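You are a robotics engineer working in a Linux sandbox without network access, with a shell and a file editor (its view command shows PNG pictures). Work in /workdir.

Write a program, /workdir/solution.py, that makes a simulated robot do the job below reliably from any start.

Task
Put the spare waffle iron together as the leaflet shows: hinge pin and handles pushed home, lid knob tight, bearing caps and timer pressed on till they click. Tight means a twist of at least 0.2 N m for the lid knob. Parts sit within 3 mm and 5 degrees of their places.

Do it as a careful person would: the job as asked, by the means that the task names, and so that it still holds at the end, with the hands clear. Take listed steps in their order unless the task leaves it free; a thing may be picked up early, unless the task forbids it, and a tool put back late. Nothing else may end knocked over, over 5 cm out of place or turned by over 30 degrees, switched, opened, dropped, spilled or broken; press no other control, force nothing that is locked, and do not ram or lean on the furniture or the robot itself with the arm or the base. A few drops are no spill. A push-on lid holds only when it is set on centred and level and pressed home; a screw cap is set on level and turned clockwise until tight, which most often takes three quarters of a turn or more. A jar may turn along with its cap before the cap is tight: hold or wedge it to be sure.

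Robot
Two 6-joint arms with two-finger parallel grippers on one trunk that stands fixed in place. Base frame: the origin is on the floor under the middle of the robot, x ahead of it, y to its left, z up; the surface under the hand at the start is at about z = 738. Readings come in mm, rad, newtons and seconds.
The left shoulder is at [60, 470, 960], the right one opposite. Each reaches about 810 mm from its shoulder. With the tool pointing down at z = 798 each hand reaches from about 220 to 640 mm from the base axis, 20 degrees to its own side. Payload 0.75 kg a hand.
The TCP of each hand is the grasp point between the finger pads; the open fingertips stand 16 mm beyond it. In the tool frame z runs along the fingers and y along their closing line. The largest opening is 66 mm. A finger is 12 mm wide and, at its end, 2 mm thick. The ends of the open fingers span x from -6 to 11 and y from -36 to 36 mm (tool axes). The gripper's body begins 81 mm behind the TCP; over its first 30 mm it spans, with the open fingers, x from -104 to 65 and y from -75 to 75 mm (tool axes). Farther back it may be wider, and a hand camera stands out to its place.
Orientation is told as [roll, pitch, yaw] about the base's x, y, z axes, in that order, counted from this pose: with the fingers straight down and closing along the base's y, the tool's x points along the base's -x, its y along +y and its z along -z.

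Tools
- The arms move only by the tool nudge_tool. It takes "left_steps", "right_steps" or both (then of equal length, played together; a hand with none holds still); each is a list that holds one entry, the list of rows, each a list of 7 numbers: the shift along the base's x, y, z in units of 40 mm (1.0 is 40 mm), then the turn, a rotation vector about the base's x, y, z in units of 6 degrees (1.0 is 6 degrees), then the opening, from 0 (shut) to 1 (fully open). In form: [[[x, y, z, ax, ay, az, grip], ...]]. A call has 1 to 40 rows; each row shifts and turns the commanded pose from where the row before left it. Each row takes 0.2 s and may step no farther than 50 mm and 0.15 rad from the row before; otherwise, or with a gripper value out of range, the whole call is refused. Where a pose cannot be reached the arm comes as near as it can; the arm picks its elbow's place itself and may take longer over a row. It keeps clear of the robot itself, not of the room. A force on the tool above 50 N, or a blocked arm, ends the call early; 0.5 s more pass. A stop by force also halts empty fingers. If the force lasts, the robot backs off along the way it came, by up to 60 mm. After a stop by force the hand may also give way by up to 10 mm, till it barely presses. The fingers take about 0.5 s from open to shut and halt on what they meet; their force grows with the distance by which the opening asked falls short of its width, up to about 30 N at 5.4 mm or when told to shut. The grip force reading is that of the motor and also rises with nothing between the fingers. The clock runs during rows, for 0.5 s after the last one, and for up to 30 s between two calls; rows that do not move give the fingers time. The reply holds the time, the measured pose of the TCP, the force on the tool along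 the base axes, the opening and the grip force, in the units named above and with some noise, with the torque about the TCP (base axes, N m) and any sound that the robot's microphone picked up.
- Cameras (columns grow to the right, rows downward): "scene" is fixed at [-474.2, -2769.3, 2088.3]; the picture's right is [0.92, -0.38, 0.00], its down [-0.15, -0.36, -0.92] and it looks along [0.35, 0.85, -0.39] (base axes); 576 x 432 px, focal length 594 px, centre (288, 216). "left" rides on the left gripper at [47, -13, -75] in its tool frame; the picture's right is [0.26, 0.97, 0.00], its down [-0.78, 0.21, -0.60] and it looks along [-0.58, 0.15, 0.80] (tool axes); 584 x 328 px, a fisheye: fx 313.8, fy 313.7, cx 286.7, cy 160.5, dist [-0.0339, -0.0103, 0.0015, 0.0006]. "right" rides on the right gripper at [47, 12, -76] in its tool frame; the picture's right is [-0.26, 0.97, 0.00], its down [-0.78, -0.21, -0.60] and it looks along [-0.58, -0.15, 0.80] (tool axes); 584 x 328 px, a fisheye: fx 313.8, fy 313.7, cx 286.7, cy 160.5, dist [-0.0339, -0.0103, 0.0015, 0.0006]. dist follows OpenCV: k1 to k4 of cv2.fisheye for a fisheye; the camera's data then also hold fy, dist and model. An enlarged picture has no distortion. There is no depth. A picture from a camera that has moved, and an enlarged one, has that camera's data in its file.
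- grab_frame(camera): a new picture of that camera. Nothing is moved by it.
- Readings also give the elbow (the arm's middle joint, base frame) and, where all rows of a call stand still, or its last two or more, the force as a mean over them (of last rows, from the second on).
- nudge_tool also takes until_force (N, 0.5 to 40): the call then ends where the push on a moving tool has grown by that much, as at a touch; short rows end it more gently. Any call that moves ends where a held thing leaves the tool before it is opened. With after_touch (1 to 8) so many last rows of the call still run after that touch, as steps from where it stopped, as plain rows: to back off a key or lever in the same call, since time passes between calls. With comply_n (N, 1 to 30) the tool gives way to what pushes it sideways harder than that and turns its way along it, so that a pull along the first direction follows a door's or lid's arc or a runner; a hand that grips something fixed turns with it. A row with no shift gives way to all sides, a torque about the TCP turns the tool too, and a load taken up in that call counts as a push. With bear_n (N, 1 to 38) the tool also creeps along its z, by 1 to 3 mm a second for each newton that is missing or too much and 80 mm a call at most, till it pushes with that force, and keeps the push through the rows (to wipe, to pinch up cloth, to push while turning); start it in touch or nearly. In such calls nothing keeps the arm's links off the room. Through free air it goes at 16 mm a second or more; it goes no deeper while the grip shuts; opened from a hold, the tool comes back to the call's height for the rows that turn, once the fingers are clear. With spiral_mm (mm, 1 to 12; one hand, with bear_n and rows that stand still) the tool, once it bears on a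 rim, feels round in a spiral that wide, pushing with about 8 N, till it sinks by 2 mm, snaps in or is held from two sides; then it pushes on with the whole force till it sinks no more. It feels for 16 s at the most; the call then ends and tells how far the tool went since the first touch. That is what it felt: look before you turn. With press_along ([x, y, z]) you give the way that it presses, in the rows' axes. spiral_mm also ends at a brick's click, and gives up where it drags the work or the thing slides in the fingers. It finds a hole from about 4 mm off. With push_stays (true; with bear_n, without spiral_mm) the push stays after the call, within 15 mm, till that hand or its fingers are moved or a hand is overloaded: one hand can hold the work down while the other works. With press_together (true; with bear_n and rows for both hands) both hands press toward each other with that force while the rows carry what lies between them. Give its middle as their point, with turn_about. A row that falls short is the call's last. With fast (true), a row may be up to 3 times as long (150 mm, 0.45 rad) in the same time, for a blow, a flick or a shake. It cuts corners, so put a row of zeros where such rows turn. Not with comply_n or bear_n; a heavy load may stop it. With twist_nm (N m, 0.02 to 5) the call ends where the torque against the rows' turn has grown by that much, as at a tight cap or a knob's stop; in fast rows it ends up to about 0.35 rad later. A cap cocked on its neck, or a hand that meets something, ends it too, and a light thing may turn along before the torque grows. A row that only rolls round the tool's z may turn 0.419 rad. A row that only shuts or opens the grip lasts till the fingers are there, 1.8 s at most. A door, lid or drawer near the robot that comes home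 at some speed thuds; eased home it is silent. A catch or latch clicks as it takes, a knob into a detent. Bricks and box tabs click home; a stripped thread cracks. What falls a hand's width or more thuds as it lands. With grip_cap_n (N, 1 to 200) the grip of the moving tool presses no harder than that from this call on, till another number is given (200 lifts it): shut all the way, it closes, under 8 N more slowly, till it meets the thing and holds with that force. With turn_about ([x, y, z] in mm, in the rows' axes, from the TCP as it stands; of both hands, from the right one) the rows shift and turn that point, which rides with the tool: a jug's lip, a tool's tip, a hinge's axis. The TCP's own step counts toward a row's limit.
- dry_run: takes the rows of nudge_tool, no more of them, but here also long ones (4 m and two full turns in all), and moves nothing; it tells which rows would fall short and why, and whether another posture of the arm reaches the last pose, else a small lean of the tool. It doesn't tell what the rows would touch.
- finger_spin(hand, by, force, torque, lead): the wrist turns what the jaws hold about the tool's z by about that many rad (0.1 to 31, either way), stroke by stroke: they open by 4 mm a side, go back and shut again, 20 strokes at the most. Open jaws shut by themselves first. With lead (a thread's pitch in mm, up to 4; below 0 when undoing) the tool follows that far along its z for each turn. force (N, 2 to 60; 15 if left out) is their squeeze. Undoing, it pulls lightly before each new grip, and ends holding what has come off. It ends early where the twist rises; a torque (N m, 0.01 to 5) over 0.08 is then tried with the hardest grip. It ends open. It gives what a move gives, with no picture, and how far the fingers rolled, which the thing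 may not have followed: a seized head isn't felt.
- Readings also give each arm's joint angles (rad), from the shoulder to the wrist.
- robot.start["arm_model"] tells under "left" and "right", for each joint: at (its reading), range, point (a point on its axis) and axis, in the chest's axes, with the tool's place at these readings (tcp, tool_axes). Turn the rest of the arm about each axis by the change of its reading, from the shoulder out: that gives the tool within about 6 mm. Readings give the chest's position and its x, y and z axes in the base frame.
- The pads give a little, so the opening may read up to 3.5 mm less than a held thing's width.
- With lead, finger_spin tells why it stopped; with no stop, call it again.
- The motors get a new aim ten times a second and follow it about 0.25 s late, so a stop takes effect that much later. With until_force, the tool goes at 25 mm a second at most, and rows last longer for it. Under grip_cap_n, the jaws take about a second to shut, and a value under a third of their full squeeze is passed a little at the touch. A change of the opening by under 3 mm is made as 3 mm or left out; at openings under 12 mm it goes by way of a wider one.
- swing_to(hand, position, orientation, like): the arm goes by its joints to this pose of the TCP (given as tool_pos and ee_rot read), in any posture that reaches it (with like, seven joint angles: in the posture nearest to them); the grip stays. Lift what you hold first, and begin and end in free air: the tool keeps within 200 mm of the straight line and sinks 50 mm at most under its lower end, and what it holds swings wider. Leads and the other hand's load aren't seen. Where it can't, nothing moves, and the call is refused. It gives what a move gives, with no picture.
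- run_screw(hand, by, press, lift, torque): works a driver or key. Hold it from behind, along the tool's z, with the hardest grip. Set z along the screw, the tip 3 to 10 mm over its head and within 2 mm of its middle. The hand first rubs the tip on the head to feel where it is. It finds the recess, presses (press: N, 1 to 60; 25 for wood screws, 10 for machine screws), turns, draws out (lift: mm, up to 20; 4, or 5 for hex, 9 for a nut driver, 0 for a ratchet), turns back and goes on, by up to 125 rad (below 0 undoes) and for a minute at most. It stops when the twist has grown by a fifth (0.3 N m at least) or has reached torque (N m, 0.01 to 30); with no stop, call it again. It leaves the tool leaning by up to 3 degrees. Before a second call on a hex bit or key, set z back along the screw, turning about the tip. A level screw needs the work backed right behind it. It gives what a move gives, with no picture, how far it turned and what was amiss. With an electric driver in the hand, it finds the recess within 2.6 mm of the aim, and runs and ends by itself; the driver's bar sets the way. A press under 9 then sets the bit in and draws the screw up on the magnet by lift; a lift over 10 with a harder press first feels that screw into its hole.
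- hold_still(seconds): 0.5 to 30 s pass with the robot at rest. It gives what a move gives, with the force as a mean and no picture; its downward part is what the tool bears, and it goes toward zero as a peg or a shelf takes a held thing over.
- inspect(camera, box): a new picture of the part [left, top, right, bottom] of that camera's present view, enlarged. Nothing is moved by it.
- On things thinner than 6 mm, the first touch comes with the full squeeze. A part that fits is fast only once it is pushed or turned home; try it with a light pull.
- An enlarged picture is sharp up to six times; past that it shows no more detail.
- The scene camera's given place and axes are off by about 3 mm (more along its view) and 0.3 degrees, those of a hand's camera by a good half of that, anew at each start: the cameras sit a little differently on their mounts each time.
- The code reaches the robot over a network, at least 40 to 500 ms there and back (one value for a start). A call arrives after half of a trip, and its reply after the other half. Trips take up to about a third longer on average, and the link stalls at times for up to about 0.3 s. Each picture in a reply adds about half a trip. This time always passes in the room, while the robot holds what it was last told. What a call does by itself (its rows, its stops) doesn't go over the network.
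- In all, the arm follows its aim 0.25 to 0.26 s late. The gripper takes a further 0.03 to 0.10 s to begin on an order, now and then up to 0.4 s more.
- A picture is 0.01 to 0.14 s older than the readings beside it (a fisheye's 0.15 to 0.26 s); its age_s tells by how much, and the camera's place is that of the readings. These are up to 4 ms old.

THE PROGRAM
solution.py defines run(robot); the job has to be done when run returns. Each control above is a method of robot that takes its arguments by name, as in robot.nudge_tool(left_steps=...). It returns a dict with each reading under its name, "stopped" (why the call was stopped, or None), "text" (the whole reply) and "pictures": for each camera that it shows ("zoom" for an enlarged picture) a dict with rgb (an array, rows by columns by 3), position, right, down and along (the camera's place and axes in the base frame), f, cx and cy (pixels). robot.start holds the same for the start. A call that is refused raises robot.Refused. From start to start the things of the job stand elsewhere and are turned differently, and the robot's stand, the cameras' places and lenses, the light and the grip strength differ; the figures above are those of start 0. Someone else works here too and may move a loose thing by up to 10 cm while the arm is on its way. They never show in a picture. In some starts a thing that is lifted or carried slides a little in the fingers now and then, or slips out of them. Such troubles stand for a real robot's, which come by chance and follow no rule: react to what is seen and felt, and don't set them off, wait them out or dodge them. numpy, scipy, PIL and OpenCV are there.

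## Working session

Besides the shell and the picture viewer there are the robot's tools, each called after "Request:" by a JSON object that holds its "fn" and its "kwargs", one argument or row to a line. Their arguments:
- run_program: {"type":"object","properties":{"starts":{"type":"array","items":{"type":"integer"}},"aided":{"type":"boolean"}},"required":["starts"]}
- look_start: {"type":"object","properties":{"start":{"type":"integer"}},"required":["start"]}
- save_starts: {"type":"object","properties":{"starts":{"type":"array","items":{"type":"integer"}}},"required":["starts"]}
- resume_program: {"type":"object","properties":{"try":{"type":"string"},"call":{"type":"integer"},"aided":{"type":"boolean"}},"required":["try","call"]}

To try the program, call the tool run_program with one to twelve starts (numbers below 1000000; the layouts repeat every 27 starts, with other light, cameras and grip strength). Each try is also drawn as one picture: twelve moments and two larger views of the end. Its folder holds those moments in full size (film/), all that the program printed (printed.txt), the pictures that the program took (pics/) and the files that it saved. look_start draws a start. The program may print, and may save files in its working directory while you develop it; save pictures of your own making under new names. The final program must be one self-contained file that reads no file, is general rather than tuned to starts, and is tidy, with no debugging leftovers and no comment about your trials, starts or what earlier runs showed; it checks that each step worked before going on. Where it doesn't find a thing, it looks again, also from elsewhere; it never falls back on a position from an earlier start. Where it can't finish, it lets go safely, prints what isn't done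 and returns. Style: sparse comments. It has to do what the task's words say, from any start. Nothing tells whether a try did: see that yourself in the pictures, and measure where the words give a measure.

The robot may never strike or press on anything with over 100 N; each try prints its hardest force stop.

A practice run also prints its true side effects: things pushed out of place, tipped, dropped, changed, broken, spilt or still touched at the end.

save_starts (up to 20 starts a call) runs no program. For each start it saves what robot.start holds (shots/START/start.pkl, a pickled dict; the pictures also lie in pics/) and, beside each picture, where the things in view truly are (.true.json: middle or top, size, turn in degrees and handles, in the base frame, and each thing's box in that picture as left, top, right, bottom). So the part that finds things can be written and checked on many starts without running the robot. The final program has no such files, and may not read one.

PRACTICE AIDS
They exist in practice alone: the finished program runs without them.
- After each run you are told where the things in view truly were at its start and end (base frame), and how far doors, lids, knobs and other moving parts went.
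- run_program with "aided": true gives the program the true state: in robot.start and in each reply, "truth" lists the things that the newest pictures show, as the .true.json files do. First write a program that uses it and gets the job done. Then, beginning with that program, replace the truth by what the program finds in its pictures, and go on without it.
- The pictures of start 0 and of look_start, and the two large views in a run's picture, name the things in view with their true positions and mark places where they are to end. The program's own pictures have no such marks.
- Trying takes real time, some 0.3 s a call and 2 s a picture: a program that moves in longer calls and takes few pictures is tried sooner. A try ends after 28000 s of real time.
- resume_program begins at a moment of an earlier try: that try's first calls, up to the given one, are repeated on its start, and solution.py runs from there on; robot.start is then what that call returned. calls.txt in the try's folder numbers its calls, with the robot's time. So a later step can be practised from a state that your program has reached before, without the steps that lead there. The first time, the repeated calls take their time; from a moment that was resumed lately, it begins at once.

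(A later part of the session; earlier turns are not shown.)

```bash
cd /workdir && cat src/h_world.py
```

```text
# ---------------------------------------------------------------- moving and looking

class Trouble(Exception):
    """A step that did not work."""


class Missing(Trouble):
    """A part that is nowhere to be seen."""


class Part(Body):
    def __init__(self, belief, kind, parent, local, cov):
        super().__init__(belief, parent, local, cov, kind.shape)
        self.kind, self.fitted, self.trust, self.sense, self.rested = kind, False, 1, 0.0, local

    def centre(self):
        return apply(self.pose(), self.shape.middle)

    def rides_on(self, body):
        return self.parent is body or (isinstance(self.parent, Part) and self.parent.rides_on(body))


def alike(kind, T):
    """All poses in which a part looks as at T."""
    turns = kind.turns or 24
    return [T @ flat(0, 0, 0, 2 * np.pi * k / turns) for k in range(turns)]


def seen_from(T, cov):
    """A covariance given at the pose T of a body's axes, in the body's own axes."""
    return adjoint(T) @ cov @ adjoint(T).T


def lying(local, shift, turn):
    return seen_from(pose(R=local[:3, :3].T), spread(shift, shift, 0.15, 0.05, 0.05, turn))


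class Room:
    """What one arm and its load have to keep clear of."""

    def __init__(self, world, arm, partner=True, without=()):
        self.arm, self.floor, self.partner = arm, world.table.local[2, 3], partner
        other = world.other(arm)
        things = [apply(p.pose(), p.kind.skin) for p in world.parts if not p.rides_on(arm) and p not in without]
        self.things = cKDTree(np.vstack([world.leaflet] + things), balanced_tree=False)
        self.other_hand = cKDTree(apply(other.pose(), hand_points(other.width)))
        self.other_limbs = cKDTree(other.limbs())

    def from_partner(self, q, P=None):
        P, limbs = apply(self.arm.pose(q), hand_points(66))[::3] if P is None else P, self.arm.limbs(q)
        return min(nearest(self.other_hand, P, 65).min() - 25, nearest(self.other_limbs, P, 110).min() - 70,
                   nearest(self.other_hand, limbs, 110).min() - 70, nearest(self.other_limbs, limbs, 150).min() - 110)

    def clearance(self, q, width, load=None):
        """How far the arm at q stays from everything, up to 40 mm; load is points in the tool's axes."""
        P = hand_points(width)
        slack = np.clip(-0.12 * (P[:, 2] + 15), 0, 9)
        if load is not None:
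            P, slack = np.vstack([P, load]), np.r_[slack, np.zeros(len(load))]
        P = apply(self.arm.pose(q), P)
        apart = np.min([nearest(self.things, P, 50), P[:, 2] - self.floor, from_platform(P)], axis=0) - slack
        return min(self.from_partner(q, P[::3]) if self.partner else 40, apart.min(),
                   nearest(self.things, self.arm.limbs(q), 90).min() - 50, 40)


def nearest(tree, points, most):
    return tree.query(points, distance_upper_bound=most)[0]


class Rig:
    """The robot with what it knows of the table."""

    def __init__(self, robot):
        self.robot, self.belief = robot, Belief()
        self.left, self.right = self.arms = [Arm(hand, robot.start, self.belief) for hand in SIDE]
        self.table = Body(self.belief, None, flat(0, 0, 740), spread(0, 0, 7, 0, 0, 0))
        self.parts, self.lost, self.leaflet, self.clicks, self.pops = [], [], np.zeros((1, 3)), 0, 0

    def other(self, arm):
        return self.right if arm is self.left else self.left

    def note(self, reply):
        for arm in self.arms:
            arm.note(reply)
        self.reply = reply
        heard = str(reply.get("heard"))
        self.clicks += heard.count("snap") + heard.count("click")
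        self.pops += heard.count("pop")
        return reply

    def send(self, plans, **how):
        """Plays rows for one or both arms; False if they were cut short."""
        count = max(len(rows) for rows in plans.values())
        for first in range(0, count, 40):
            steps = {arm.hand + "_steps": [(rows + arm.still(count - len(rows)))[first:first + 40]]
                     for arm, rows in plans.items()}
            reply = self.note(self.robot.nudge_tool(**steps, **how))
            short = bool(reply["stopped"]) or any("out of reach" in key for key in reply)
            if short or "bear_n" in how or "comply_n" in how:
                for arm in plans:
                    arm.lose_track()
            for arm in self.arms:
                if arm.held and "left the tool" in str(reply["stopped"]) and f"{arm.hand} hand" in reply["stopped"]:
                    arm.slipped = True
                    raise Trouble(f"the {arm.held.kind.name} slipped out")
            if short:
                return False
        return True

    def get_in_step(self, arm):
        """Rows count from the robot's own aim; a swing on the spot makes that known again."""
        if not arm.in_step:
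            T = arm.command
            try:
                self.note(self.robot.swing_to(
                    hand=arm.hand, position=T[:3, 3].tolist(), like=np.insert(arm.q, 2, 0).tolist(),
                    orientation=Rotation.from_matrix(T[:3, :3] @ DOWN).as_euler("xyz").tolist()))
                arm.in_step = True
            except self.robot.Refused:
                pass

    def set_grip(self, arm, width):
        arm.grip = float(np.clip(width / 66, 0, 1))
        self.send({arm: arm.still(4)})

    def line(self, arm, A, B, step):
        far, turned = gap(A, B)
        n = int(max(far / step, turned * 300 / step)) + 1
        path = [arm.joints(blend(A, B, (k + 1) / n), 0.0) for k in range(n)]
        return None if any(q is None for q in path) else path

    def glide(self, arm, T, step=12.0, **how):
        """A straight move of the tool."""
        path = None if T is None else self.line(arm, arm.pose(), T, step)
        if path is None:
            raise Trouble(f"the {arm.hand} hand does not reach")
        self.get_in_step(arm)
        free = self.send({arm: arm.rows(path) + arm.still(2)}, **how)
        if free and arm.touching is None:
            arm.learn()
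        return free

    def play(self, arm, poses, push=(0, 0, 0)):
        """Goes through some poses, a row for each, with a steady push."""
        path = [arm.joints(T, 0.0) for T in poses]
        if any(q is None for q in path):
            raise Trouble(f"the {arm.hand} hand does not reach")
        self.get_in_step(arm)
        arm.pushing = vec(*push)
        self.send({arm: arm.rows(path, [arm.pushing] * len(path)) + arm.still(1)})

    def settle(self, arm, goal, within=0.8, tries=4):
        """Repeats small moves till the tool is at the pose that goal() gives."""
        for _ in range(tries):
            far, turned = gap(arm.pose(), goal())
            if far < within and turned < within * DEG:
                break
            self.glide(arm, goal(), 6.0)

    def load_of(self, arm):
        carried = [apply(inv(arm.pose()) @ p.pose(), p.kind.coarse) for p in self.parts if p.rides_on(arm)]
        return thinned(np.vstack(carried), 12.0) if carried else None

    def raised(self, arm, T, height):
        """A pose above T, drawn in towards the shoulder as far as it has to be."""
        inward = unit((shoulder(arm.hand) - T[:3, 3]) * (1, 1, 0))
        return next((B for B in (shifted(T, height * EZ + inward * d) for d in range(0, 200, 20))
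                     if arm.joints(B) is not None), None)

    def climb(self, arm, q, aside, height, step):
        """Legs that lead from q a step aside and then straight up; None if they are out of reach."""
        legs, A = [], arm.pose(q)
        for shift, up in ((aside, min(height, 25) * any(aside)), (0 * aside, height)):
            if any(shift) or up:
                B = self.raised(arm, shifted(A, shift), up)
                legs.append(None if B is None else self.line(arm, A, B, step))
                if legs[-1] is None:
                    return None
                A = B
        return legs

    def route(self, arm, q, room):
        """Legs of a way to q: up, across by the joints and down, with a step aside where that is needed."""
        load, step = self.load_of(arm), 34.0 if arm.held is None else 24.0
        width, dice, heights = max(arm.width, 66 * arm.grip), self.belief.dice, (0, 50, 110, 180, 260)
        ends = [(arm.pose(e)[:3, 3], min(room.clearance(e, width, load), 18) - 2) for e in (arm.q, q)]
        ways = [(0 * EZ, a, 0 * EZ, b) for a, b in sorted(((a, b) for a in heights for b in heights), key=sum)]
        ways += [(vec(*dice.randn(2), 0) * (50 + k / 2), dice.choice(heights), vec(*dice.randn(2), 0) * 70 * (k % 3 == 2),
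                  dice.choice(heights)) for k in range(240)]
        best, strength = (-99, None), max(STRENGTH, arm.effort(arm.q, arm.borne) + 0.2)
        for aside, up, beside, down in ways:
            rise, fall = self.climb(arm, arm.q, aside, up, 0.7 * step), self.climb(arm, q, beside, down, 0.7 * step)
            if rise is None or fall is None:
                continue
            a, fall = rise[-1][-1] if rise else arm.q, sum(fall, [q])[::-1]
            n = int(max(np.abs(fall[0] - a) * (650, 650, 500, 300, 300, 270)) / step) + 1
            legs = rise + [list(np.linspace(a, fall[0], n + 1)[1:]), fall[1:]]
            worst, path = 0, sum(legs, [])
            for p in path[2::4] + path[::4] + path[1::2]:
                need = min([18] + [c + 0.12 * np.linalg.norm(arm.pose(p)[:3, 3] - at) for at, c in ends])
                worst = min(worst, room.clearance(p, width, load) - need, 20 * (strength - arm.effort(p, arm.borne)))
                if worst < best[0]:
                    break
            if worst > best[0]:
                best = worst, legs
            if worst > -2 * any(aside) - 0.01:
                break
        return best[1] if best[0] > -7 else None

    def travel(self, arm, T):
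        q = arm.joints(T)
        legs = None if q is None else self.route(arm, q, Room(self, arm))
        if legs is None:
            raise Trouble(f"no free way for the {arm.hand} hand")
        self.get_in_step(arm)
        arm.watched = None
        rows = sum((arm.rows(leg) + arm.still(2) for leg in legs if leg), [])
        if not self.send({arm: rows}):
            raise Trouble(f"the {arm.hand} hand was stopped on its way")
        arm.learn()

    def rest(self, arm):
        T = pose((280, 480 * SIDE[arm.hand], 1030), DOWN)
        if arm.touching is None and gap(arm.pose(), T)[0] > 40:
            self.travel(arm, T)

    def viewpoints(self, arm, target, distance, steepness, pixel=(290, 115)):
        """Reachable tool poses that show the target from the given steepness, the handiest first."""
        ray = arm.eye.local[:3, :3] @ arm.lens.T[:3, :3].T @ arm.lens.rays(pixel)
        side = unit(np.cross(ray, EX))
        M = np.array([ray, side, np.cross(ray, side)])
        outward, found = np.arctan2(*(target - shoulder(arm.hand))[1::-1]), []
        for elevation in steepness:
            for bearing in outward + np.arange(-90, 91, 15) * DEG:
                for roll in (0, -0.5, 0.5):
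                    R = rz(bearing) @ ry(elevation * DEG) @ rx(roll) @ M
                    T = pose(target - R @ (ray * distance + arm.eye.local[:3, 3]), R)
                    q = arm.joints(T, 0.12)
                    if q is not None and from_platform(np.linspace(target, target - R @ ray * distance, 20)).min() > 30:
                        found.append((abs(q[3]) + 0.5 * abs(q[5]) + 0.015 * abs(elevation - steepness[0]), T))
        return [T for _, T in sorted(found, key=lambda f: f[0])]

    def go_to_any(self, arm, poses):
        room = Room(self, arm)
        for T in poses:
            if room.clearance(arm.joints(T), 66, self.load_of(arm)) > 25:
                try:
                    self.travel(arm, T)
                    return True
                except Trouble:
                    pass
        return False

    def picture(self, arm, at=None, size=None):
        """A view of the hand's camera; if a point is given, enlarged to so many mm around it."""
        limit, half = vec(*arm.lens.rgb.shape[1::-1]), np.inf
        if at is not None:
            P = apply(inv(arm.eye.pose()), at)
            half = max(size / 2 * arm.lens.f[0] / np.linalg.norm(P), 45)
        if half > 0.7 * limit[1]:
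            pic = self.robot.grab_frame(camera=arm.hand)["pictures"][arm.hand]
        else:
            half = min(half, limit[1] / 2)
            middle = np.clip(arm.lens.pixels(P), half, limit - half)
            box = np.r_[middle - half, middle + half].astype(int).tolist()
            pic = self.robot.inspect(camera=arm.hand, box=box)["pictures"]["zoom"]
        view = View(pic)
        view.arm = arm
        arm.mask(view)
        return view

    def pictures(self, arms, at, size):
        """Views of a point by those hands that have it before their cameras."""
        for arm in arms:
            P = apply(inv(arm.eye.pose()), at)
            off = np.abs(arm.lens.pixels(P) - arm.lens.c) - 0.3 * size * arm.lens.f[0] / np.linalg.norm(P)
            if np.all(off < arm.lens.c) and np.linalg.norm(P) < 700:
                yield self.picture(arm, at, size)

    def in_the_way(self, view, part):
        back, other = inv(view.arm.eye.pose()), self.other(view.arm)
        sight = unit(apply(back, part.centre()))
        near = [(p.shape, back @ p.pose()) for p in self.parts if p is not part and np.linalg.norm(
            np.cross(sight, apply(back, p.centre()))) < p.shape.size + part.shape.size]
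        return near + [(hand_shape(other.width), back @ other.pose())]

    def expect(self, view, part):
        C, _, S = self.belief.relative(view.arm.eye, part)
        return Fit(view, part.shape, C, S, self.in_the_way(view, part))

    def measure(self, view, part, least=0.41):
        """Fits a part to a view and takes that in; None if the view does not show enough of it."""
        fit = self.expect(view, part)
        if fit.trace().weight.sum() < 14:
            return None
        fit = fit.best(self.belief.dice)
        good = bool(fit.shown > 12 and fit.match - 0.006 * fit.strain > least and fit.strain < 35)
        if good:
            self.belief.take(view.arm.eye, part, fit)
        self.record(view, part, fit, good)
        return good

    def record(self, view, part, fit, good):
        pass

    def search(self, view, parts, loosen, leeways=(3, 8)):
        """Measures parts; if none of them fits, again with the leeway that loosen gives."""
        results = [self.measure(view, p) for p in parts]
        if any(results) or all(r is None for r in results):
            return any(results)
        kept = self.belief.P.copy()
        for much in leeways:
            loosen(much)
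            if any([self.measure(view, p, 0.46 + 0.004 * much) for p in parts]):
                return True
        self.belief.P = kept
        return False

    def unsettle(self, much=1.0):
        """A touch may have shifted the work, and its parts within their play."""
        play = {FRAME: spread(1, 1, 0.02, 0.01, 0.01, 0.4) * much ** 2, HOUSING: spread(0.5, 0.1, 0.1, 0.2, 0.03, 0.03),
                LID: seen_from(pose((-116, 0, 10)), spread(0.3, 0.3, 0.1, 0.1, 0.05, 0.5))}
        for part in self.parts:
            if part.fitted:
                part.loosen(play.get(part.kind, spread(0.2, 0.2, 0.1, 0.2, 0.2, 0.3)))

    def measure_work(self, view, but=None, leeways=(3, 8)):
        """Measures what is built so far, beginning with the parts that show most."""
        shown = {p: self.expect(view, p).trace(2000).weight.sum() for p in self.parts if p.fitted and p is not but}
        built = sorted((p for p in shown if shown[p] >= 14), key=lambda p: -shown[p])
        seen = self.search(view, built[:2], self.unsettle, leeways)
        return any([self.measure(view, p) for p in built[2:]]) or seen

    def lose(self, part):
        self.parts.remove(part)
        self.lost.append(part)
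        part.fitted = False
        return Trouble(f"the {part.kind.name} is not where it was")

    def calibrate_mount(self, arm):
        for width in (40, 66):
            self.set_grip(arm, width)
            view = self.picture(arm, arm.pose()[:3, 3], 95)
            view.free = view.rgb.max(2) > 0
            C, _, S = self.belief.relative(arm.eye, arm.fingers)
            fit = Fit(view, finger_edges(arm.width), C, S).best(self.belief.dice)
            if fit.match > 0.45:
                self.belief.take(arm.eye, arm.fingers, fit)
            self.record(view, arm.fingers, fit, fit.match > 0.45)
```

```bash
cd /workdir && cat src/j_hands.py
```

```text
# ---------------------------------------------------------------- taking hold and putting down

PAD, TIP = vec(3, 0, 9), vec(3.4, 0, 16)


class Grip:
    """A pose of the tool in a part's axes; slant: the part turns so far as the fingers shut."""

    def __init__(self, point, closing, approach, width, cost, play=8.0, slant=0.0, sway=1.0):
        R = np.array([np.cross(closing, approach), closing, approach]).T
        self.shut = pose(point - R @ PAD, R)
        self.T = pose(point - rz(slant) @ R @ PAD, rz(slant) @ R)
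        self.width, self.cost, self.slant, self.sway = width, cost, slant, sway
        self.opening, self.gap = min(66.0, width + 2 * play), 0.0 if play else 3.0


def grips_at(point, closing, width, cost=0.0, lean=50, **how):
    closing = unit(closing)
    return [Grip(vec(*point), k * closing, rot(closing * a) @ -EZ, width, cost, **how)
            for a in np.arange(-lean, min(lean + 1, 180), 10) * DEG for k in BOTH]


def pokes_at(point, way):
    """Poses in which the shut fingers meet an upright face with the corner of their tips."""
    found = []
    for lean in (20, 30, 40, 50):
        for k in BOTH:
            closing, approach = k * np.cross(way, EZ), np.sin(lean * DEG) * way - np.cos(lean * DEG) * EZ
            R = np.array([np.cross(closing, approach), closing, approach]).T
            corner = TIP + 5 * np.sign(R[:, 0] @ way) * EX
            found.append(Grip(point + R @ (PAD - corner), closing, approach, 0, abs(lean - 40) / 40, play=0))
    return found


def presses_on(point, closing, opening, lean=20):
    """Poses in which the tips of the parted fingers stand on a level face."""
    return [Grip(vec(*point) + g.T[:3, :3] @ (PAD - TIP), g.T[:3, 1], g.T[:3, 2], opening, 2 * (1 + g.T[2, 2]), play=0)
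            for g in grips_at(point, closing, opening, lean=lean)]


def around(step):
    return [vec(np.cos(a), np.sin(a), 0) for a in np.arange(0, 360, step) * DEG]


def every_grip(kind):
    if kind is PAN:
        return [g for k in BOTH for g in
                grips_at((0, k * 88.5, 24), EY, 3) + grips_at((k * 99, 0, 11.5), EX, 2, 0.3)
                + grips_at((k * 99, 25, 11.5), EX, 2, 0.6) + grips_at((k * 99, -25, 11.5), EX, 2, 0.6)]
    if kind is HOUSING:
        return [g for u in around(15) if u[0] > 0.6 and abs(u[1]) > 0.3
                for g in grips_at(92.2 * u + 15 * EZ, u, 5.5, 0.5 * abs(u[1]), 20, sway=4)]
    if kind is EARED:
        return [g for k in BOTH for g in grips_at((0, 106 * k, 15), EX, 28, lean=30, sway=2)] + [
            g for u in around(10) if abs(u[0]) > 0.3
            for g in grips_at(84 * u + 26 * EZ, u, 6, 1.6 - abs(u[1]), 40, play=6, sway=2)]
    if kind is BOSSED:
        return [g for u in around(15)[:12] for g in grips_at((0, 0, 26), u, 22, play=10)]
    if kind is LID:
        return grips_at((48, 0, 43), EY, 22.6, lean=30)
    if kind is BLOCK:
        return grips_at((0, 0, 27), EY, 38, lean=180) + grips_at((0, 0, 23), EX, 24, 0.25, 180)
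    if kind is CAP:
        return grips_at((0, 0, 22), EY, 49, lean=180, play=7) + grips_at((0, 0, 33), EX, 31, 0.8, 180)
    if kind is PIN:
        return grips_at((0, -32, 11), EX, 20, lean=180)
    if kind is KNOB:
        return [g for u in around(30)[:6] for g in grips_at((0, 0, 14), u, 30, lean=180)]
    if kind is TIMER:
        return grips_at((0, 0, 13), EY, 36, lean=180) + grips_at((0, 0, 13), EX, 48, 0.3, 180, play=7)
    return grips_at((10, 0, 11), EY, 24, lean=180)


def spin_grips():
    """Grips on the knob that put its axis on that of the wrist."""
    return [Grip(12.5 * EZ + 2.6 * np.cross(u, -EZ), u, -EZ, 30, 0) for u in around(30)]


def askew_grips(kind):
    """Rough grips on a long part that is too far off to be met squarely."""
    if kind not in (HANDLE, PIN):
        return []
    point, closing, width = ((0, 0, 11), EY, 24) if kind is HANDLE else ((0, -30, 11), EX, 20)
    return [g for slant in (-35, -20, 20, 35)
            for g in grips_at(point, closing, width, 0.5 + abs(slant) / 40, play=21, slant=slant * DEG, sway=4)]


class Hands(Finder):
    tries = 0

    def stance(self, arm, T, weight=0.0):
        """How awkward a pose of the tool is; infinite if it is out of reach."""
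        q = arm.joints(T) if T[2, 2] < -0.1 else None
        if q is None:
            return np.inf
        return (0.7 * np.arccos(max(-1.0, min(1.0, -T[2, 2]))) + 0.2 * abs(q[3]) + 0.08 * abs(q[5])
                + 1.5 * max(0, 0.95 - q[2]) + 2 * max(0, 0.55 - q[4])
                + 0.6 * max(0, arm.effort(q, weight) - STRAIN))

    def worst_stance(self, arm, poses, weight=0.0):
        """The worst stance on a way; infinite also if the wrist would have to turn past its stop."""
        worst = max(self.stance(arm, T, weight) for T in poses)
        if worst < np.inf and np.any(np.abs(np.diff([arm.joints(T)[5] for T in poses])) > 2.5):
            return np.inf
        return worst

    def choose(self, arms, part, grips, places, way=45 * EZ):
        """The handiest (cost, arm, grip, place) to bring a part to one of the (cost, pose) places, or None."""
        rooms, best = {}, (np.inf,)

        def free(arm, grip, at, *without):
            if (arm, without) not in rooms:
                rooms[arm, without] = Room(self, arm, False, without)
            return rooms[arm, without].clearance(arm.joints(at), grip.opening) > 1.0

        picks = []
        for arm in arms:
            for grip in grips:
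                T = part.pose() @ grip.T
                cost = grip.cost + self.stance(arm, T, part.kind.weight)
                if cost < np.inf and arm.joints(T @ pose(-55 * EZ)) is not None:
                    picks.append((cost, arm, grip))
        for first, arm, grip in sorted(picks, key=lambda p: p[0]):
            if first >= best[0] or not free(arm, grip, part.pose() @ grip.T):
                continue
            ends = []
            for extra, place in places:
                if first + extra < best[0]:
                    T = place @ grip.shut
                    cost = first + extra + max(self.stance(arm, B, part.kind.weight) for B in (T, shifted(T, way)))
                    if cost < np.inf and arm.effort(arm.joints(T), part.kind.weight) < STRENGTH:
                        ends.append((cost, place))
            for cost, place in sorted(ends, key=lambda e: e[0])[:6]:
                if cost < best[0] and free(arm, grip, place @ grip.shut, part):
                    best = cost, arm, grip, place
        return best if len(best) > 1 else None

    def handiest(self, arms, part, grips, poses=()):
        """The best (arm, grip) for a part that is to pass through the given poses."""
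        rooms = {arm: Room(self, arm, partner=False) for arm in arms}
        rated = [(g.cost + self.worst_stance(arm, [T @ g.T for T in (part.pose(), *poses)]), arm, g)
                 for arm in arms for g in grips]
        for cost, arm, grip in sorted(rated, key=lambda r: r[0]):
            T = part.pose() @ grip.T
            if cost < np.inf and arm.joints(T @ pose(-55 * EZ)) is not None:
                if rooms[arm].clearance(arm.joints(T @ pose(-grip.gap * EZ)), grip.opening) > 0.5:
                    return arm, grip
        raise Trouble(f"no hand gets at the {part.kind.name}")

    def make_way(self, arm, T):
        """Brings the tool to T, with the other arm out of the way if need be."""
        try:
            if Room(self, arm).from_partner(arm.joints(T)) < 18:
                raise Trouble("the other hand is there")
            self.travel(arm, T)
        except Trouble:
            if arm.held and not arm.has_hold():
                raise
            self.rest(self.other(arm))
            self.travel(arm, T)

    def sight(self, arm, part):
        """Measures a part that lies before the hand, and what is around it; returns how far it has moved."""
        view, was = self.picture(arm), part.pose()
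        if part.fitted:
            self.unsettle()
            self.measure_work(view)
        else:
            loosen = lambda much: part.loosen(lying(part.local, 2.5 * much, 2.5 * much))
            loosen(1)
            if not self.search(view, [part], loosen):
                raise self.lose(part)
            self.measure_all(view, part)
        return gap(was, part.pose())[0]

    def reach_for(self, arm, part, grip):
        at = lambda back: part.pose() @ grip.T @ pose(-back * EZ)
        self.make_way(arm, at(55))
        if self.sight(arm, part) > 18:
            raise Trouble(f"the {part.kind.name} has moved")
        arm.grip = grip.opening / 66
        self.glide(arm, at(30), 6)
        self.settle(arm, lambda: at(26), 1.5, 3)
        self.glide(arm, at(5), 6)
        arm.touching = part
        self.advance(arm, lambda: at(0), at(0)[:3, 2], 4.0, near=1.0)

    def grasp(self, arm, part, grip):
        self.set_grip(arm, 0)
        arm.hold, arm.slipped = grip, False
        if not arm.has_hold() or arm.width > grip.width + 4:
            self.draw_back(arm, grip.opening)
            raise Trouble(f"the fingers missed the {part.kind.name}")
        off = inv(part.pose() @ grip.T @ pose(PAD)) @ arm.pose() @ pose(PAD)
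        off = pose(off[:3, 3] * (1, 0, 1), ry(rotvec(off[:3, :3])[1]))
        part.put(arm, pose(PAD) @ inv(grip.shut @ pose(PAD) @ off), np.zeros((6, 6)))
        arm.held = part
        self.doubt_hold(arm, grip.sway)

    def doubt_hold(self, arm, much):
        part = arm.held
        part.loosen(seen_from(inv(part.local) @ pose(PAD), spread(0.8, 0.25, 0.8, 0.8, 1.5, 0.6) * much ** 2))

    def laid_like(self, part, local):
        """Where a part lies on the table, given that it rests on the same face as at local."""
        lies = inv(self.table.pose()) @ part.pose()
        return pose((*lies[:2, 3], local[2, 3]), rz(yaw_of(lies @ inv(local))) @ local[:3, :3])

    def slide_nearer(self, arm, ease):
        """Slides the held part over the table to where the shoulder lifts it with ease."""
        T, things, weight = arm.pose(), Room(self, arm).things, arm.held.kind.weight
        P = apply(T, np.vstack([self.load_of(arm), hand_points(arm.width)]))
        apart, inward = min(12, nearest(things, P, 20).min() - 1), unit((shoulder(arm.hand) - T[:3, 3]) * (1, 1, 0))
        found = [(max(arm.effort(arm.q, weight), ease), 0 * EZ)]
        for angle in np.arange(-60, 61, 15) * DEG:
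            for far in range(10, 200, 10):
                shift = far * rz(angle) @ inward
                q = arm.joints(shifted(T, shift), 0.15)
                if q is None or nearest(things, P + shift, 20).min() < apart:
                    break
                found.append((max(arm.effort(q, weight), ease) + far / 500, shift))
        shift = min(found, key=lambda f: f[0])[1]
        if any(shift):
            self.glide(arm, shifted(T, shift), 5)

    def lift(self, arm, height=30):
        part, ease = arm.held, EASE - 0.4 * min(self.tries, 3)
        if part.pose()[2, 3] < self.table.pose()[2, 3] + 8 and arm.effort(arm.q, part.kind.weight) > ease:
            self.slide_nearer(arm, ease)
        if gap(self.table.pose() @ part.rested, part.pose())[0] < 130:
            part.rested = self.laid_like(part, part.rested)
        arm.borne, arm.borne_at, arm.touching = part.kind.weight, apply(part.local, part.kind.centre), None
        self.glide(arm, self.raised(arm, arm.pose(), height), 6)

    def measure_held(self, view, arm):
        if not arm.has_hold():
            raise Trouble(f"the {arm.held.kind.name} slipped out")
        return self.search(view, [arm.held], lambda much: self.doubt_hold(arm, much))

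    def take(self, arm, part, grip):
        self.reach_for(arm, part, grip)
        if part.parent is self.table:
            part.rested = part.local
        self.grasp(arm, part, grip)
        self.lift(arm)
        self.doubt_hold(arm, grip.sway)
        self.measure_held(self.picture(arm), arm)

    def advance(self, arm, goal, way, most, firm=0.0, near=0.5, step=4.0):
        """Moves along way till goal() is near and holds against firm newtons, or pushing with most is in vain.

        Returns how far off the goal still is.
        """
        off = lambda: goal()[:3, 3] - arm.pose()[:3, 3]
        force, was, trim, clicks, soft = 0.0, 0.0, np.zeros(3), self.clicks, arm.softness(way)
        for _ in range(45):
            before = off() @ way
            if before < near and (was >= firm or before < -4):
                break
            lead = np.clip(before + 0.3, 0.5, 2.0 if force > 1.5 else step)
            path = self.line(arm, arm.pose(), shifted(goal(), (lead - before) * way + trim), 2.0)
            if path is None:
                break
            path += [path[-1]] * int(abs(force - was) / 3)
            push = np.outer(np.linspace(was, force, len(path) + 1)[1:], way)
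            if not self.send({arm: arm.rows(path, push) + arm.still(1)}):
                self.get_in_step(arm)
                was = 0.0
                break
            was, gain = force, before - off() @ way
            self.advanced(arm, goal, way, force)
            aside = off() - (off() @ way) * way
            trim = 0.85 * trim + 0.6 * unit(aside) * max(0, np.linalg.norm(aside) - 0.4)
            trim *= min(1, 2.5 / (np.linalg.norm(trim) + 1e-9))
            stalled = gain < 0.35 * lead
            if self.clicks > clicks or stalled and force >= most:
                break
            if stalled or off() @ way < near:
                force = min(most, force + min(2.0, 2.5 / soft) + 0.35 * force)
            else:
                force = max(0, force - max(0, gain - lead) / soft)
        arm.pushing, arm.eased = was * way, arm.joints(shifted(goal(), -(off() @ way) * way), 0.0)
        return off() @ way

    def advanced(self, arm, goal, way, force):
        pass

    def relax(self, *arms):
        """Stops pushing, and stays where the tool is."""
        count = 1 + int(max(np.linalg.norm(arm.pushing) for arm in arms) / 4)
        fading, plans = np.linspace(1, 0, count + 1)[1:], {}
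        for arm in arms:
            arm.side[1:3] = 0
            arm.last = arm.q if arm.eased is None else (arm.q + arm.eased) / 2
            plans[arm] = arm.rows([arm.last] * count, np.outer(fading, arm.pushing)) + arm.still(1)
            arm.pushing = np.zeros(3)
        self.send(plans)

    def let_go(self, arm, base, local, cov):
        part = arm.held
        arm.borne = 0.0
        self.relax(arm)
        part.put(base, local, cov)
        arm.held = None
        self.draw_back(arm, arm.hold.opening)

    def draw_back(self, arm, opening):
        self.set_grip(arm, opening)
        self.glide(arm, arm.pose() @ pose(-30 * EZ), 5)
        arm.touching, arm.grip = None, 1.0
        self.glide(arm, arm.pose() @ pose(-25 * EZ), 8)

    def set_down(self, arm, local):
        """Puts the held part on the table and measures where it lies."""
        part = arm.held
        at = lambda up: shifted(self.table.pose() @ local, up * EZ) @ inv(part.local)
        self.make_way(arm, at(30))
        self.doubt_hold(arm, 1.5)
        self.measure_held(self.picture(arm), arm)
        self.glide(arm, at(8), 6)
        arm.touching = self.table
        self.advance(arm, lambda: at(0), -EZ, 6.0, 2.0)
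        local, held = self.laid_like(part, local), part.local
        self.let_go(arm, self.table, local, lying(local, 2.0, 2.0))
        try:
            self.sight(arm, part)
        except Trouble:
            self.shed(arm, part, held)
            raise

    def shed(self, arm, part, held):
        """Strips off a part that has come along on a finger, by setting it down again and moving on past it."""
        view, opened = self.picture(arm), (arm.width - arm.hold.width) / 2 * EY
        fit = max((Fit(view, part.shape, inv(arm.eye.local) @ shifted(held, k * opened), spread(2, 2, 2, 3, 3, 3))
                   .best(self.belief.dice) for k in BOTH), key=Fit.worth)
        if fit.worth() > 0.55:
            T = shifted(arm.pose(), (part.pose() - arm.eye.pose() @ fit.C)[:3, 3])
            self.glide(arm, shifted(T, 6 * EZ), 6)
            arm.touching = self.table
            self.advance(arm, lambda: shifted(T, -14 * EZ), -EZ, 6.0)
            self.relax(arm)
            self.draw_back(arm, 66)
```

```bash
cd /workdir && cat src/k_table.py
```

```text
# ---------------------------------------------------------------- making room, and drawing the frame within reach

WORK_X, WORK_Y = 372, -130
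CELL = 5.0
BACKS = {HANDLE: presses_on((0, 0, 23), EX, 34, 50), PIN: presses_on((0, -28, 23), EY, 16, 50)}


class Workplace(Hands):
    def plan_table(self):
        """The table reaches at least as far as the parts on it; the frame is to come to its near edge."""
        self.frame, self.housing, self.lid = (self.of_kind(kind)[0] for kind in (FRAME, HOUSING, LID))
        self.axes = flat(*self.frame.local[:2, 3], 0, yaw_of(self.frame.local))
        P = apply(inv(self.axes), np.vstack([apply(p.local, p.kind.coarse) for p in self.parts]))[:, :2]
        self.low, self.high, self.staged = P.min(0), P.max(0), np.eye(4)
        y = min(0, max(self.low[1] + 106, apply(inv(self.axes), (WORK_X, WORK_Y + 150, 0))[1]))
        for work_y in WORK_Y - np.arange(0, 81, 20):
            x = (work_y - apply(self.axes, (0, y, 0))[1]) / self.axes[1, 0]
            self.lay_lanes(0, 0, x, y)
            if self.housing_places():
                break
        self.under_handles = apply(self.axes @ flat(x, y, 0), crust(corners((170, 262), pm(38), (0, 10)), 8.0))

    def lay_lanes(self, x0, y0, x, y):
        self.stops = [vec(x0, y), vec(x, y)]
        self.lanes = [(vec(x0 - 170, y - 105), vec(x0 + 170, max(y, y0) + 105)),
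                      (vec(min(x, x0) - 170, y - 105), vec(max(x, x0) + 170, y + 105))]

    def footprint(self, kind, local):
        return thinned(apply(inv(self.axes) @ local, kind.coarse)[:, :2], 8.0)

    def from_lanes(self, P):
        return np.min([np.linalg.norm(P - np.clip(P, low, high), axis=-1) for low, high in self.lanes]
                      + [np.full(P.shape[:-1], 999.0)], axis=0)

    def covers(self, part, points):
        P = apply(part.pose(), part.kind.coarse)
        return cKDTree(points[:, :2]).query(P[:, :2])[0].min() < 20

    def in_lane(self, part):
        return (self.from_lanes(self.footprint(part.kind, part.local)).min() < 14
                or part.kind in SMALL and part.kind is not BLOCK and self.covers(part, self.under_handles))

    def spots(self, part, rests, apart, ignore=(), also=()):
        """Free poses on the table for a part, each with the room that it has to spare."""
        origin = self.low - 320
        grid = np.moveaxis(np.indices(((self.high + 320 - origin) / CELL).astype(int)), 0, -1) * CELL + origin
        cells = lambda P: tuple(np.clip(np.round((P - origin) / CELL).astype(int), 0, np.array(grid.shape[:2]) - 1).T)
        empty = np.ones(grid.shape[:2], np.uint8)
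        taken = [apply(p.pose(), p.kind.skin) for p in self.parts if p is not part and p not in ignore]
        if part.kind in SMALL and part.kind is not BLOCK:
            taken.append(self.under_handles)
        for pan in self.of_kind(PAN):
            if pan is not part and pan.parent is self.table:
                inward = unit((shoulder("right") - pan.centre()) * (1, 1, 0))
                taken.append(apply(pan.pose(), PAN.skin) + inward * np.clip(outreach("right", pan.pose()) - 590, 0, 110))
        for P in taken + [self.leaflet, *also]:
            empty[cells(apply(inv(self.axes), P)[:, :2])] = 0
        room = np.minimum(cv2.distanceTransform(empty, cv2.DIST_L2, 5) * CELL - apart, self.from_lanes(grid) - 22)
        on_table = np.minimum(grid - self.low, self.high - grid).min(-1) - 12
        middles = grid[::2, ::2][on_table[::2, ::2] > 0]
        found = []
        for rest in rests:
            P = apply(rest, part.kind.coarse)
            spare = np.full(len(middles), 99.0)
            for field, points in ((room, P), (on_table, P[P[:, 2] < 12])):
                for p in thinned(points[:, :2], 8.0 if part.kind in SMALL else 16.0):
                    spare = np.minimum(spare, field[cells(middles + p)])
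            found += [(s, self.axes @ shifted(rest, (*m, 0))) for s, m in zip(spare, middles) if s > 0]
        return found

    def draw_nearer(self, part):
        """Drags a part that lies crosswise and far off towards the shoulder, with the fingertips on its back."""
        arm, grip = self.handiest(self.arms, part, BACKS[part.kind])
        inward = unit((shoulder(arm.hand) - part.centre()) * (1, 1, 0))
        others = np.vstack([apply(p.pose(), p.kind.coarse) for p in self.parts if p is not part])
        far = 0
        while (far < outreach(arm.hand, part.pose()) - 520 and not self.covers(part, others - inward * (far + 5))
               and arm.joints(shifted(part.pose() @ grip.T, inward * (far + 5))) is not None):
            far += 5
        self.reach_for(arm, part, grip)
        self.advance(arm, lambda: part.pose() @ grip.T, -EZ, 5.0, 3.0)
        start = arm.pose()
        self.play(arm, [shifted(start, inward * d) for d in range(0, far + 1, 5)], -4 * EZ)
        local = shifted(part.local, (arm.pose() - start)[:3, 3] * (1, 1, 0))
        part.put(self.table, local, lying(local, 6, 6))
        self.relax(arm)
        self.draw_back(arm, grip.opening)
        self.sight(arm, part)

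    def shift_to(self, part, arms, places):
        """Brings a part to the best of some (cost, pose on the table)."""
        places = sorted(places, key=lambda p: p[0])
        groups = [[k for k, (_, T) in enumerate(places) if outreach(arm.hand, T) < reach]
                  for arm in arms for reach in (630, 740)]
        places = [(places[k][0], self.table.pose() @ places[k][1])
                  for k in sorted({k for group in groups for k in group[:12] + group[12:400:12]})]
        grips = every_grip(part.kind) + askew_grips(part.kind)
        plan = self.choose(arms, part, grips, places)
        for _ in range(3):
            if plan is None and places and part.kind in BACKS:
                self.draw_nearer(part)
                plan = self.choose(arms, part, grips, places)
        if plan is None:
            raise Trouble(f"no way to move the {part.kind.name}")
        _, arm, grip, place = plan
        self.take(arm, part, grip)
        self.set_down(arm, inv(self.table.pose()) @ place)

    def parking_places(self, part, also, rest):
        """Poses for a small part where the hand that is to fit it reaches it well."""
        rests = [flat(0, 0, 0, a * DEG) @ rest for a in range(0, 360, 30)]
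        at_left = lambda T: apply(inv(self.axes), T[:3, 3])[0] < self.stops[1][0] - 170
        either = part.kind in (BLOCK, CAP) and not any(
            p.fitted or at_left(p.pose()) for p in self.of_kind(part.kind) if p is not part)
        places, posts = [], apply(self.axes @ flat(*self.stops[1], 0), [(-150, 0, 0), (150, 0, 0)])
        for spare, T in self.spots(part, rests, 24 - 2 * min(self.tries, 4), also=also):
            out = (T[:3, 3] - shoulder("left" if either and at_left(T) else "right"))[:2]
            far = np.linalg.norm(out)
            across = abs(unit(out) @ T[:2, 0 if part.kind is PIN else 1]) if part.kind.turns else 0
            cost = max(0, far - 490) / 100 * (1 + across) + max(0, 290 - far) / 40 + max(spare / 40, (8 - spare) / 8)
            places.append((cost + max(0, 120 - np.linalg.norm(posts - T[:3, 3], axis=1).min()) / 40, T))
        return places

    def park(self, part, also=()):
        """One that lies on its head is first turned onto a side."""
        if part.pose()[2, 2] < -0.5:
            self.shift_to(part, self.arms, self.parking_places(part, also, toppled(part.kind)[0]))
        self.shift_to(part, self.arms, self.parking_places(part, also, UPRIGHT))

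    def put_back(self, arm):
        """Lays the held part down where it came from, or else at the nearest free place."""
        part = arm.held
        if arm.touching is not None:
            self.relax(arm)
            self.lift(arm)
        rests = [flat(0, 0, 0, a * DEG) for a in range(0, 360, 20)]
        rate = lambda T: (gap(T, part.rested)[0] / 300
                          + self.stance(arm, self.table.pose() @ T @ inv(part.local), part.kind.weight))
        for k in range(4):
            places = sorted((T for _, T in self.spots(part, rests, 25)[::7]), key=rate) if k else [part.rested]
            try:
                return self.set_down(arm, places[min(10 * k * k - 10 * k, len(places) - 1)])
            except Trouble:
                if arm.held is None or not arm.has_hold() or k == 3:
                    raise

    def loose_small(self):
        return [p for p in self.parts if p.kind in SMALL and p.parent is self.table]

    def clear_spot(self, wanted):
        for p in self.loose_small():
            if self.covers(p, wanted):
                self.park(p, [wanted])

    def housing_places(self):
        """Both hands reach the housing if its long stem lies at the frame's front left corner."""
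        corner = self.axes @ flat(*self.stops[-1] + (-190, -115), 0)
        rests = [flat(0, 0, 0, -a * DEG) for a in (17, 24, 31, 38, 45)]
        return [(np.linalg.norm(apply(T, (250, 0, 0)) - corner[:3, 3]) / 25 + abs(yaw_of(inv(corner) @ T) + 0.54) * 2
                 + max(0, 280 - apply(T, (232, 0, 0))[0]) / 8, T)
                for _, T in self.spots(self.housing, rests, 16, self.loose_small())]

    def move_large(self, part, arm, places):
        if not places:
            raise Trouble(f"no room for the {part.kind.name}")
        best = min(places, key=lambda p: p[0])
        self.clear_spot(apply(best[1], part.kind.skin))
        self.shift_to(part, [arm], [best])

    def lid_places(self):
        rest = flat(0, 0, 0, yaw_of(inv(self.axes) @ self.lid.local))
        return [(np.linalg.norm(T[:3, 3] - self.lid.local[:3, 3]) / 100, T)
                for _, T in self.spots(self.lid, [rest], 14, self.loose_small())]

    def prepare(self):
        """Clears a lane, and brings the frame through it to where both hands reach all of it."""
        x, y = apply(inv(self.axes), self.frame.local[:3, 3])[:2]
        self.lay_lanes(x, y, *self.stops[1])
        if self.in_lane(self.lid):
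            self.move_large(self.lid, self.right, self.lid_places())
        if gap(self.housing.local, self.staged)[0] > 20:
            self.move_large(self.housing, self.left, self.housing_places())
            self.staged = self.housing.local
        while waiting := [p for p in self.loose_small() if self.in_lane(p)]:
            self.park(min(waiting, key=lambda p: p.local[1, 3]))
        if self.lost:
            raise Trouble(f"the {self.lost[0].kind.name} has been moved")
        self.bring_frame()

    def frame_offset(self, stop):
        return apply(self.axes, (*stop, 0)) - self.frame.local[:3, 3]

    def drag_frame(self, arm, stop, press):
        frame, kept, start = self.frame, arm.bias.copy(), arm.pose()
        way = unit(self.frame_offset(stop))
        for _ in range(12):
            left = self.frame_offset(stop)
            if left @ way < 6:
                break
            was = arm.pose()[:3, 3]
            goal = pose((*(was + unit(left) * min(35, np.linalg.norm(left)))[:2], start[2, 3]), start[:3, :3])
            path = self.line(arm, arm.pose(), goal, 4.0)
            if path is None:
                break
            push = (3 + 0.25 * press) * way - press * EZ
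            free = self.send({arm: arm.rows(path, np.linspace(arm.pushing, push, len(path))) + arm.still(2)})
            arm.pushing = push
            self.advanced(arm, lambda: goal, way, 8)
            if free:
                off = arm.q - path[-1]
                arm.bias += 0.5 * off
            frame.local = shifted(frame.local, (arm.pose()[:3, 3] - was) * (1, 1, 0))
            frame.loosen(lying(frame.local, 5, 2.5))
            view = self.picture(arm)
            if not free or not (self.measure_work(view) if frame.fitted else self.measure(view, frame)):
                frame.loosen(lying(frame.local, 12, 4))
                break
        arm.bias = kept
        self.relax(arm)

    def pull_frame(self):
        """Hooks the fingertips behind the fence, and draws the frame to the table's near edge."""
        arm, frame, stop = self.right, self.frame, self.stops[0]
        grips = [Grip(vec(0, -84 - 7 * np.sin(a), 18 + 7 * np.cos(a) + 5.5 * np.sin(a)), k * EX, rx(a) @ -EZ, 34, 0)
                 for a in np.arange(0, 41, 5) * DEG for k in BOTH]
        grips = [g for g in grips if g.T[1, 0] < 0]
        _, grip = self.handiest([arm], frame, grips, [shifted(frame.pose(), self.frame_offset(stop))])
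        self.reach_for(arm, frame, grip)
        self.advance(arm, lambda: frame.pose() @ grip.T, -EZ, 10.0, 6.0)
        self.drag_frame(arm, stop, 12)
        self.glide(arm, shifted(arm.pose(), 15 * EZ), 5)
        self.draw_back(arm, grip.opening)
        self.sight(arm, frame)

    def slide_frame(self, stop, arm=None):
        """Moves the frame sideways by one of its posts."""
        for _ in range(3):
            offset = self.frame_offset(stop)
            if abs(offset @ self.axes[:3, 0]) < 15:
                return
            hand = arm or (self.left if offset[1] > 0 else self.right)
            x = -150 * SIDE[hand.hand]
            grips = grips_at((x, 0, 72), EY, 56, lean=70, play=5) + grips_at((x, 0, 80), EX, 30, 0.3, 70)
            _, grip = self.handiest([hand], self.frame, grips, [shifted(self.frame.pose(), offset)])
            self.reach_for(hand, self.frame, grip)
            self.set_grip(hand, 0)
            self.drag_frame(hand, stop, 0)
            self.draw_back(hand, grip.opening)
            self.sight(hand, self.frame)

    def bring_frame(self):
        for _ in range(3):
            if self.frame_offset(self.stops[0]) @ self.axes[:3, 1] < -15:
                self.pull_frame()
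        self.slide_frame(self.stops[1])
        self.lanes = []

    def frame_to_left(self, within):
        """Draws the frame along the table's edge till its middle is so near the left shoulder."""
        stops = [self.stops[1] - (far, 0) for far in range(0, 140, 5)]
        stop = next((s for s in stops if outreach("left", self.axes @ flat(*s, 0)) < within), stops[-1])
        self.clear_spot(apply(self.axes @ flat(*stop, 0), FRAME.coarse))
        self.slide_frame(stop, self.left)
```

```bash
cd /workdir && cat src/l_fit.py
```

```text
# ---------------------------------------------------------------- bringing a part to its seat

class Seat:
    """Where a part belongs on its base; it goes in along way for depth mm, of which the hand leaves short."""

    def __init__(self, kind, base, local, depth, way=-EZ, mouth=(0, 0, 0), short=0.0):
        self.kind, self.base, self.local, self.depth, self.short = kind, base, local, depth, short
        self.local_way, self.mouth, self.part = way, vec(*mouth), None

    def way(self):
        return self.base.pose()[:3, :3] @ self.local_way

    def across(self, angle):
        return rot(angle * self.way()) @ self.base.pose()[:3, :3] @ np.roll(self.local_way, 1)

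    def pose(self, out=0.0):
        return shifted(self.base.pose() @ self.local, -out * self.way())

    def spot(self):
        return apply(self.pose(self.depth), self.mouth)

    def tool(self, out=0.0):
        """The pose of the tool that holds the part so far out."""
        return self.pose(out) @ inv(self.part.local)

    def out(self):
        return (self.pose() - self.part.pose())[:3, 3] @ self.way()

    def aside(self, point=(0, 0, 0)):
        off = apply(self.part.pose(), point) - apply(self.pose(), point)
        return off - (off @ self.way()) * self.way()

    def turned(self):
        D = inv(self.pose()) @ self.part.pose()
        yaw = wrap(yaw_of(D), 2 * np.pi / self.kind.turns) if self.kind.turns else 0
        return np.hypot(np.arccos(min(1.0, D[2, 2])), yaw) / DEG

    def holds(self, out, aside=4.0, turned=9.0):
        return self.out() < out and np.linalg.norm(self.aside()) < aside and self.turned() < turned


class Fitter(Workplace):
    def plan(self, seat, arms, grips):
        places = [(0, T) for T in alike(seat.kind, seat.pose(seat.short))]
        return self.choose(arms, seat.part, grips, places, -(seat.depth - seat.short + 30) * seat.way())

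    def relay(self, seat, arms, grips):
        """Lays a part down where a hand can take it straight to its seat."""
        part = seat.part
        yaw, was = yaw_of(inv(self.axes) @ seat.pose()), (part.parent, part.local)
        rests = [flat(0, 0, 0, yaw + a * DEG) for a in ((0, -25, 25, -50, 50) if part.kind.turns else (0,))]
        giver = min(SIDE, key=lambda hand: outreach(hand, part.pose()))
        rate = lambda T: (abs(outreach(arms[0].hand, T) - 450) / 100 + max(0, outreach(giver, T) - 640) / 20
                          + np.linalg.norm((T - part.pose())[:2, 3]) / 400)
        places = sorted(((rate(T) - min(spare, 20) / 40, T) for spare, T in self.spots(part, rests, 25)),
                        key=lambda p: p[0])
        good = []
        for cost, T in places[:600:15]:
            part.parent, part.local = self.table, T
            plan = self.plan(seat, arms, grips)
            part.parent, part.local = was
            if plan is not None:
                good += [(cost + plan[0], B) for B in alike(part.kind, T)[::1 if part.kind.turns else 4]]
        self.shift_to(part, self.arms, good)

    def fetch(self, seat, arms, grips=None):
        if seat.part.pose()[2, 2] < 0.7:
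            self.park(seat.part)
        grips = grips or every_grip(seat.kind)
        plan = self.plan(seat, arms, grips)
        if plan is None or plan[0] > 2.5:
            self.relay(seat, arms, grips)
            plan = self.plan(seat, arms, grips)
        if plan is None:
            raise Trouble(f"no way to bring the {seat.kind.name} to its seat")
        _, arm, grip, place = plan
        seat.local = inv(seat.base.pose()) @ shifted(place, seat.short * seat.way())
        self.take(arm, seat.part, grip)
        return arm

    def watch(self, eye, spot):
        """Brings a free hand to where its camera shows a spot."""
        arm = self.other(eye)
        if eye.watched is not None and np.linalg.norm(eye.watched - spot) < 30:
            return True
        around_spot = spot + 14 * np.vstack([np.eye(3), -np.eye(3)])
        screens = [(hand_shape(arm.width), inv(arm.pose()))] + [
            (p.shape, inv(p.pose())) for p in self.parts if p is not arm.held]
        for distances in ((230, 290), (360, 440), (540,)):
            rated = []
            for far in distances:
                for k, T in enumerate(self.viewpoints(eye, spot, far, (32, 22, 45))[:40:2]):
                    at = (T @ eye.eye.local)[:3, 3]
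                    hidden = np.any([s.hides(apply(B, around_spot + 12 * unit(at - spot)), apply(B, at))
                                     for s, B in screens], axis=0)
                    rated.append((hidden.mean() + 0.02 * k + far / 600, T))
            if self.go_to_any(eye, [T for _, T in sorted(rated, key=lambda r: r[0])]):
                eye.watched = spot
                return True
        return False

    def study(self, arm, seat, sway=0.5):
        """Measures the held part against the work, with both cameras."""
        part = arm.held
        self.doubt_hold(arm, sway * arm.hold.sway)
        seen = work_seen = False
        for view in self.pictures((arm, self.other(arm)), (seat.spot() + part.centre()) / 2, part.kind.field):
            seen |= bool(self.measure(view, part) if seen else self.measure_held(view, arm))
            work_seen |= self.measure_work(view)
        if not (seen and work_seen):
            raise Trouble(f"the {part.kind.name} is not seen against its seat")

    def look_over(self, arm, part):
        poses = self.viewpoints(arm, part.centre(), 190 + part.shape.size, (55, 40, 70))
        return self.go_to_any(arm, poses[self.belief.dice.randint(8):] + poses)

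    def review(self, seat):
        """Measures a part that has been let go against the rest of the work, if need be from other places."""
        part, seen = seat.part, False
        arms = sorted(self.arms, key=lambda a: gap(a.pose(), part.pose())[0])
        self.unsettle()
        for eyes in (arms, arms[:1], arms[1:]):
            if eyes is arms or self.look_over(eyes[0], part):
                for view in self.pictures(eyes, part.centre(), part.kind.field):
                    self.measure_work(view, part)
                    seen |= bool(self.measure(view, part) if seen else self.search(
                        view, [part], lambda k: part.loosen(spread(1, 1, 1, 0.8, 0.8, 0.8) * k * k)))
            if seen:
                return self.report(seat)
        raise self.lose(part)

    def find_work(self):
        for arm in self.arms[::-1] * 2:
            self.unsettle(2)
            if self.look_over(arm, self.frame) and self.measure_work(self.picture(arm), leeways=(3, 8, 20, 40)):
                return
            self.rest(arm)
        raise Trouble("the frame is not seen")

    def line_up(self, arm, seat):
        at = lambda out: seat.tool(seat.depth + out)
        self.make_way(arm, at(28))
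        self.watch(self.other(arm), seat.spot())
        self.study(arm, seat, 1.0)
        if gap(arm.pose(), at(28))[0] > 18:
            self.make_way(arm, at(28))
        self.glide(arm, at(9), 5)
        self.settle(arm, lambda: at(7), 1.0, 3)
        self.study(arm, seat)
        self.glide(arm, at(4), 3)
        arm.touching = seat.base

    def enter(self, arm, seat):
        """Finds the mouth of the seat, if need be in hops around where it is seen."""
        for k in range(14):
            at = lambda out: shifted(seat.tool(seat.depth + out), 0.75 * np.sqrt(k) * seat.across(2.4 * k))
            if k:
                self.relax(arm)
                self.glide(arm, at(4), 2)
                if k % 4 == 1:
                    self.unsettle()
                    self.study(arm, seat, 1.5)
                self.settle(arm, lambda: at(3), 0.6, 2)
            if self.advance(arm, lambda: at(-6), seat.way(), 2.0, near=1.5, step=3.0) < 2.5:
                return True
        return False

    def wiggle(self, arm, seat):
        """Frees a part that has jammed on its way in."""
        T, pivot = seat.tool(seat.out() - 2), seat.spot() + seat.way() * (seat.depth - seat.out()) / 2
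        sides = [seat.across(a) * min(1, a / 2, 2 * np.pi - a / 2) for a in np.arange(1, 25) * np.pi / 6]
        self.play(arm, [pose(pivot, rot(2 * DEG * d)) @ shifted(T, 1.5 * d - pivot) for d in sides], 2 * seat.way())

    def slide_in(self, arm, seat, most_jams=3):
        """Pushes on gently, in stages, as the frame slides on the table under a few newtons."""
        jams, push = 0, 5.0 if seat.local_way[2] else 2.8
        while True:
            aim = seat.short if seat.out() < seat.short + 28 else seat.out() - 20
            self.advance(arm, lambda: seat.tool(aim), seat.way(), push, 0 if aim else 2.0, step=3.5)
            self.unsettle()
            self.study(arm, seat, 1.5)
            self.report(seat)
            if seat.out() < seat.short + (2.0 if seat.local_way[2] else 1.0):
                return True
            if seat.out() > aim + 3 * (aim > seat.short):
                jams += 1
                if jams > most_jams:
                    return False
                self.wiggle(arm, seat)

    def true_up(self, arm, seat, within, point=(0, 0, 0)):
        """Shifts a part that rests loosely on its seat to the middle of it."""
        arm.borne /= 3
        for _ in range(3):
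            self.relax(arm)
            self.study(arm, seat, 1.0)
            self.report(seat)
            off = seat.aside(point)
            if np.linalg.norm(off) < within:
                break
            goal = shifted(arm.pose(), -off)
            self.advance(arm, lambda: goal, -unit(off), 3.0, near=0.4, step=1.5)
            self.unsettle(0.5)

    def back_out(self, arm, seat):
        self.relax(arm)
        arm.borne = seat.kind.weight
        self.glide(arm, shifted(arm.pose(), (seat.out() - seat.depth - 15) * seat.way()), 3)
        arm.touching = None
        self.unsettle(3)

    def release(self, arm, seat):
        out = 0 if seat.local_way[2] else seat.out()
        local = shifted(seat.local, -out * seat.local_way)
        seat.part.fitted = True
        self.let_go(arm, seat.base, local, spread(*1.5 + 2 * np.abs(seat.local_way), 2, 2, 2))
        self.review(seat)

    def install(self, seat, arms, go_in, grips=None):
        """Fetches the part, brings it in by go_in(arm) and lets go of it."""
        if seat.part.fitted:
            return self.review(seat)
        arm = self.fetch(seat, arms, grips)
        try:
            for _ in range(3):
                self.line_up(arm, seat)
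                if go_in(arm):
                    return self.release(arm, seat)
                self.back_out(arm, seat)
            raise Trouble(f"the {seat.kind.name} does not go in")
        except Trouble:
            if arm.held and arm.touching:
                if not arm.has_hold():
                    return self.release(arm, seat)
                self.back_out(arm, seat)
            raise

    def report(self, seat):
        pass

    def press(self, seat, presses, force):
        """Presses a part down with the fingertips till it clicks."""
        arm, grip = self.handiest(self.arms, seat.part, presses)
        clicks = self.clicks
        self.reach_for(arm, seat.part, grip)
        if self.clicks == clicks:
            self.advance(arm, lambda: seat.pose() @ grip.T, -EZ, force, force)
        self.relax(arm)
        self.draw_back(arm, grip.opening)
        seat.part.put(seat.base, seat.local, spread(0.6, 0.6, 1.0, 2, 2, 1))

    def poke(self, arm, seat, face):
        """Pushes a part to its stop with the tips of the shut fingers."""
        _, grip = self.handiest([arm], seat.part, pokes_at(face - 5 * seat.local_way, seat.local_way))
        self.reach_for(arm, seat.part, grip)
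        self.advance(arm, lambda: seat.pose(-7) @ grip.T, seat.way(), 2.8, step=3.0)
        self.relax(arm)
        self.glide(arm, shifted(arm.pose(), -8 * seat.way()), 4)
        self.draw_back(arm, 0)
        seat.part.put(seat.base, seat.local, spread(*0.8 + 3 * np.abs(seat.local_way), 2, 2, 2))
        self.review(seat)
```

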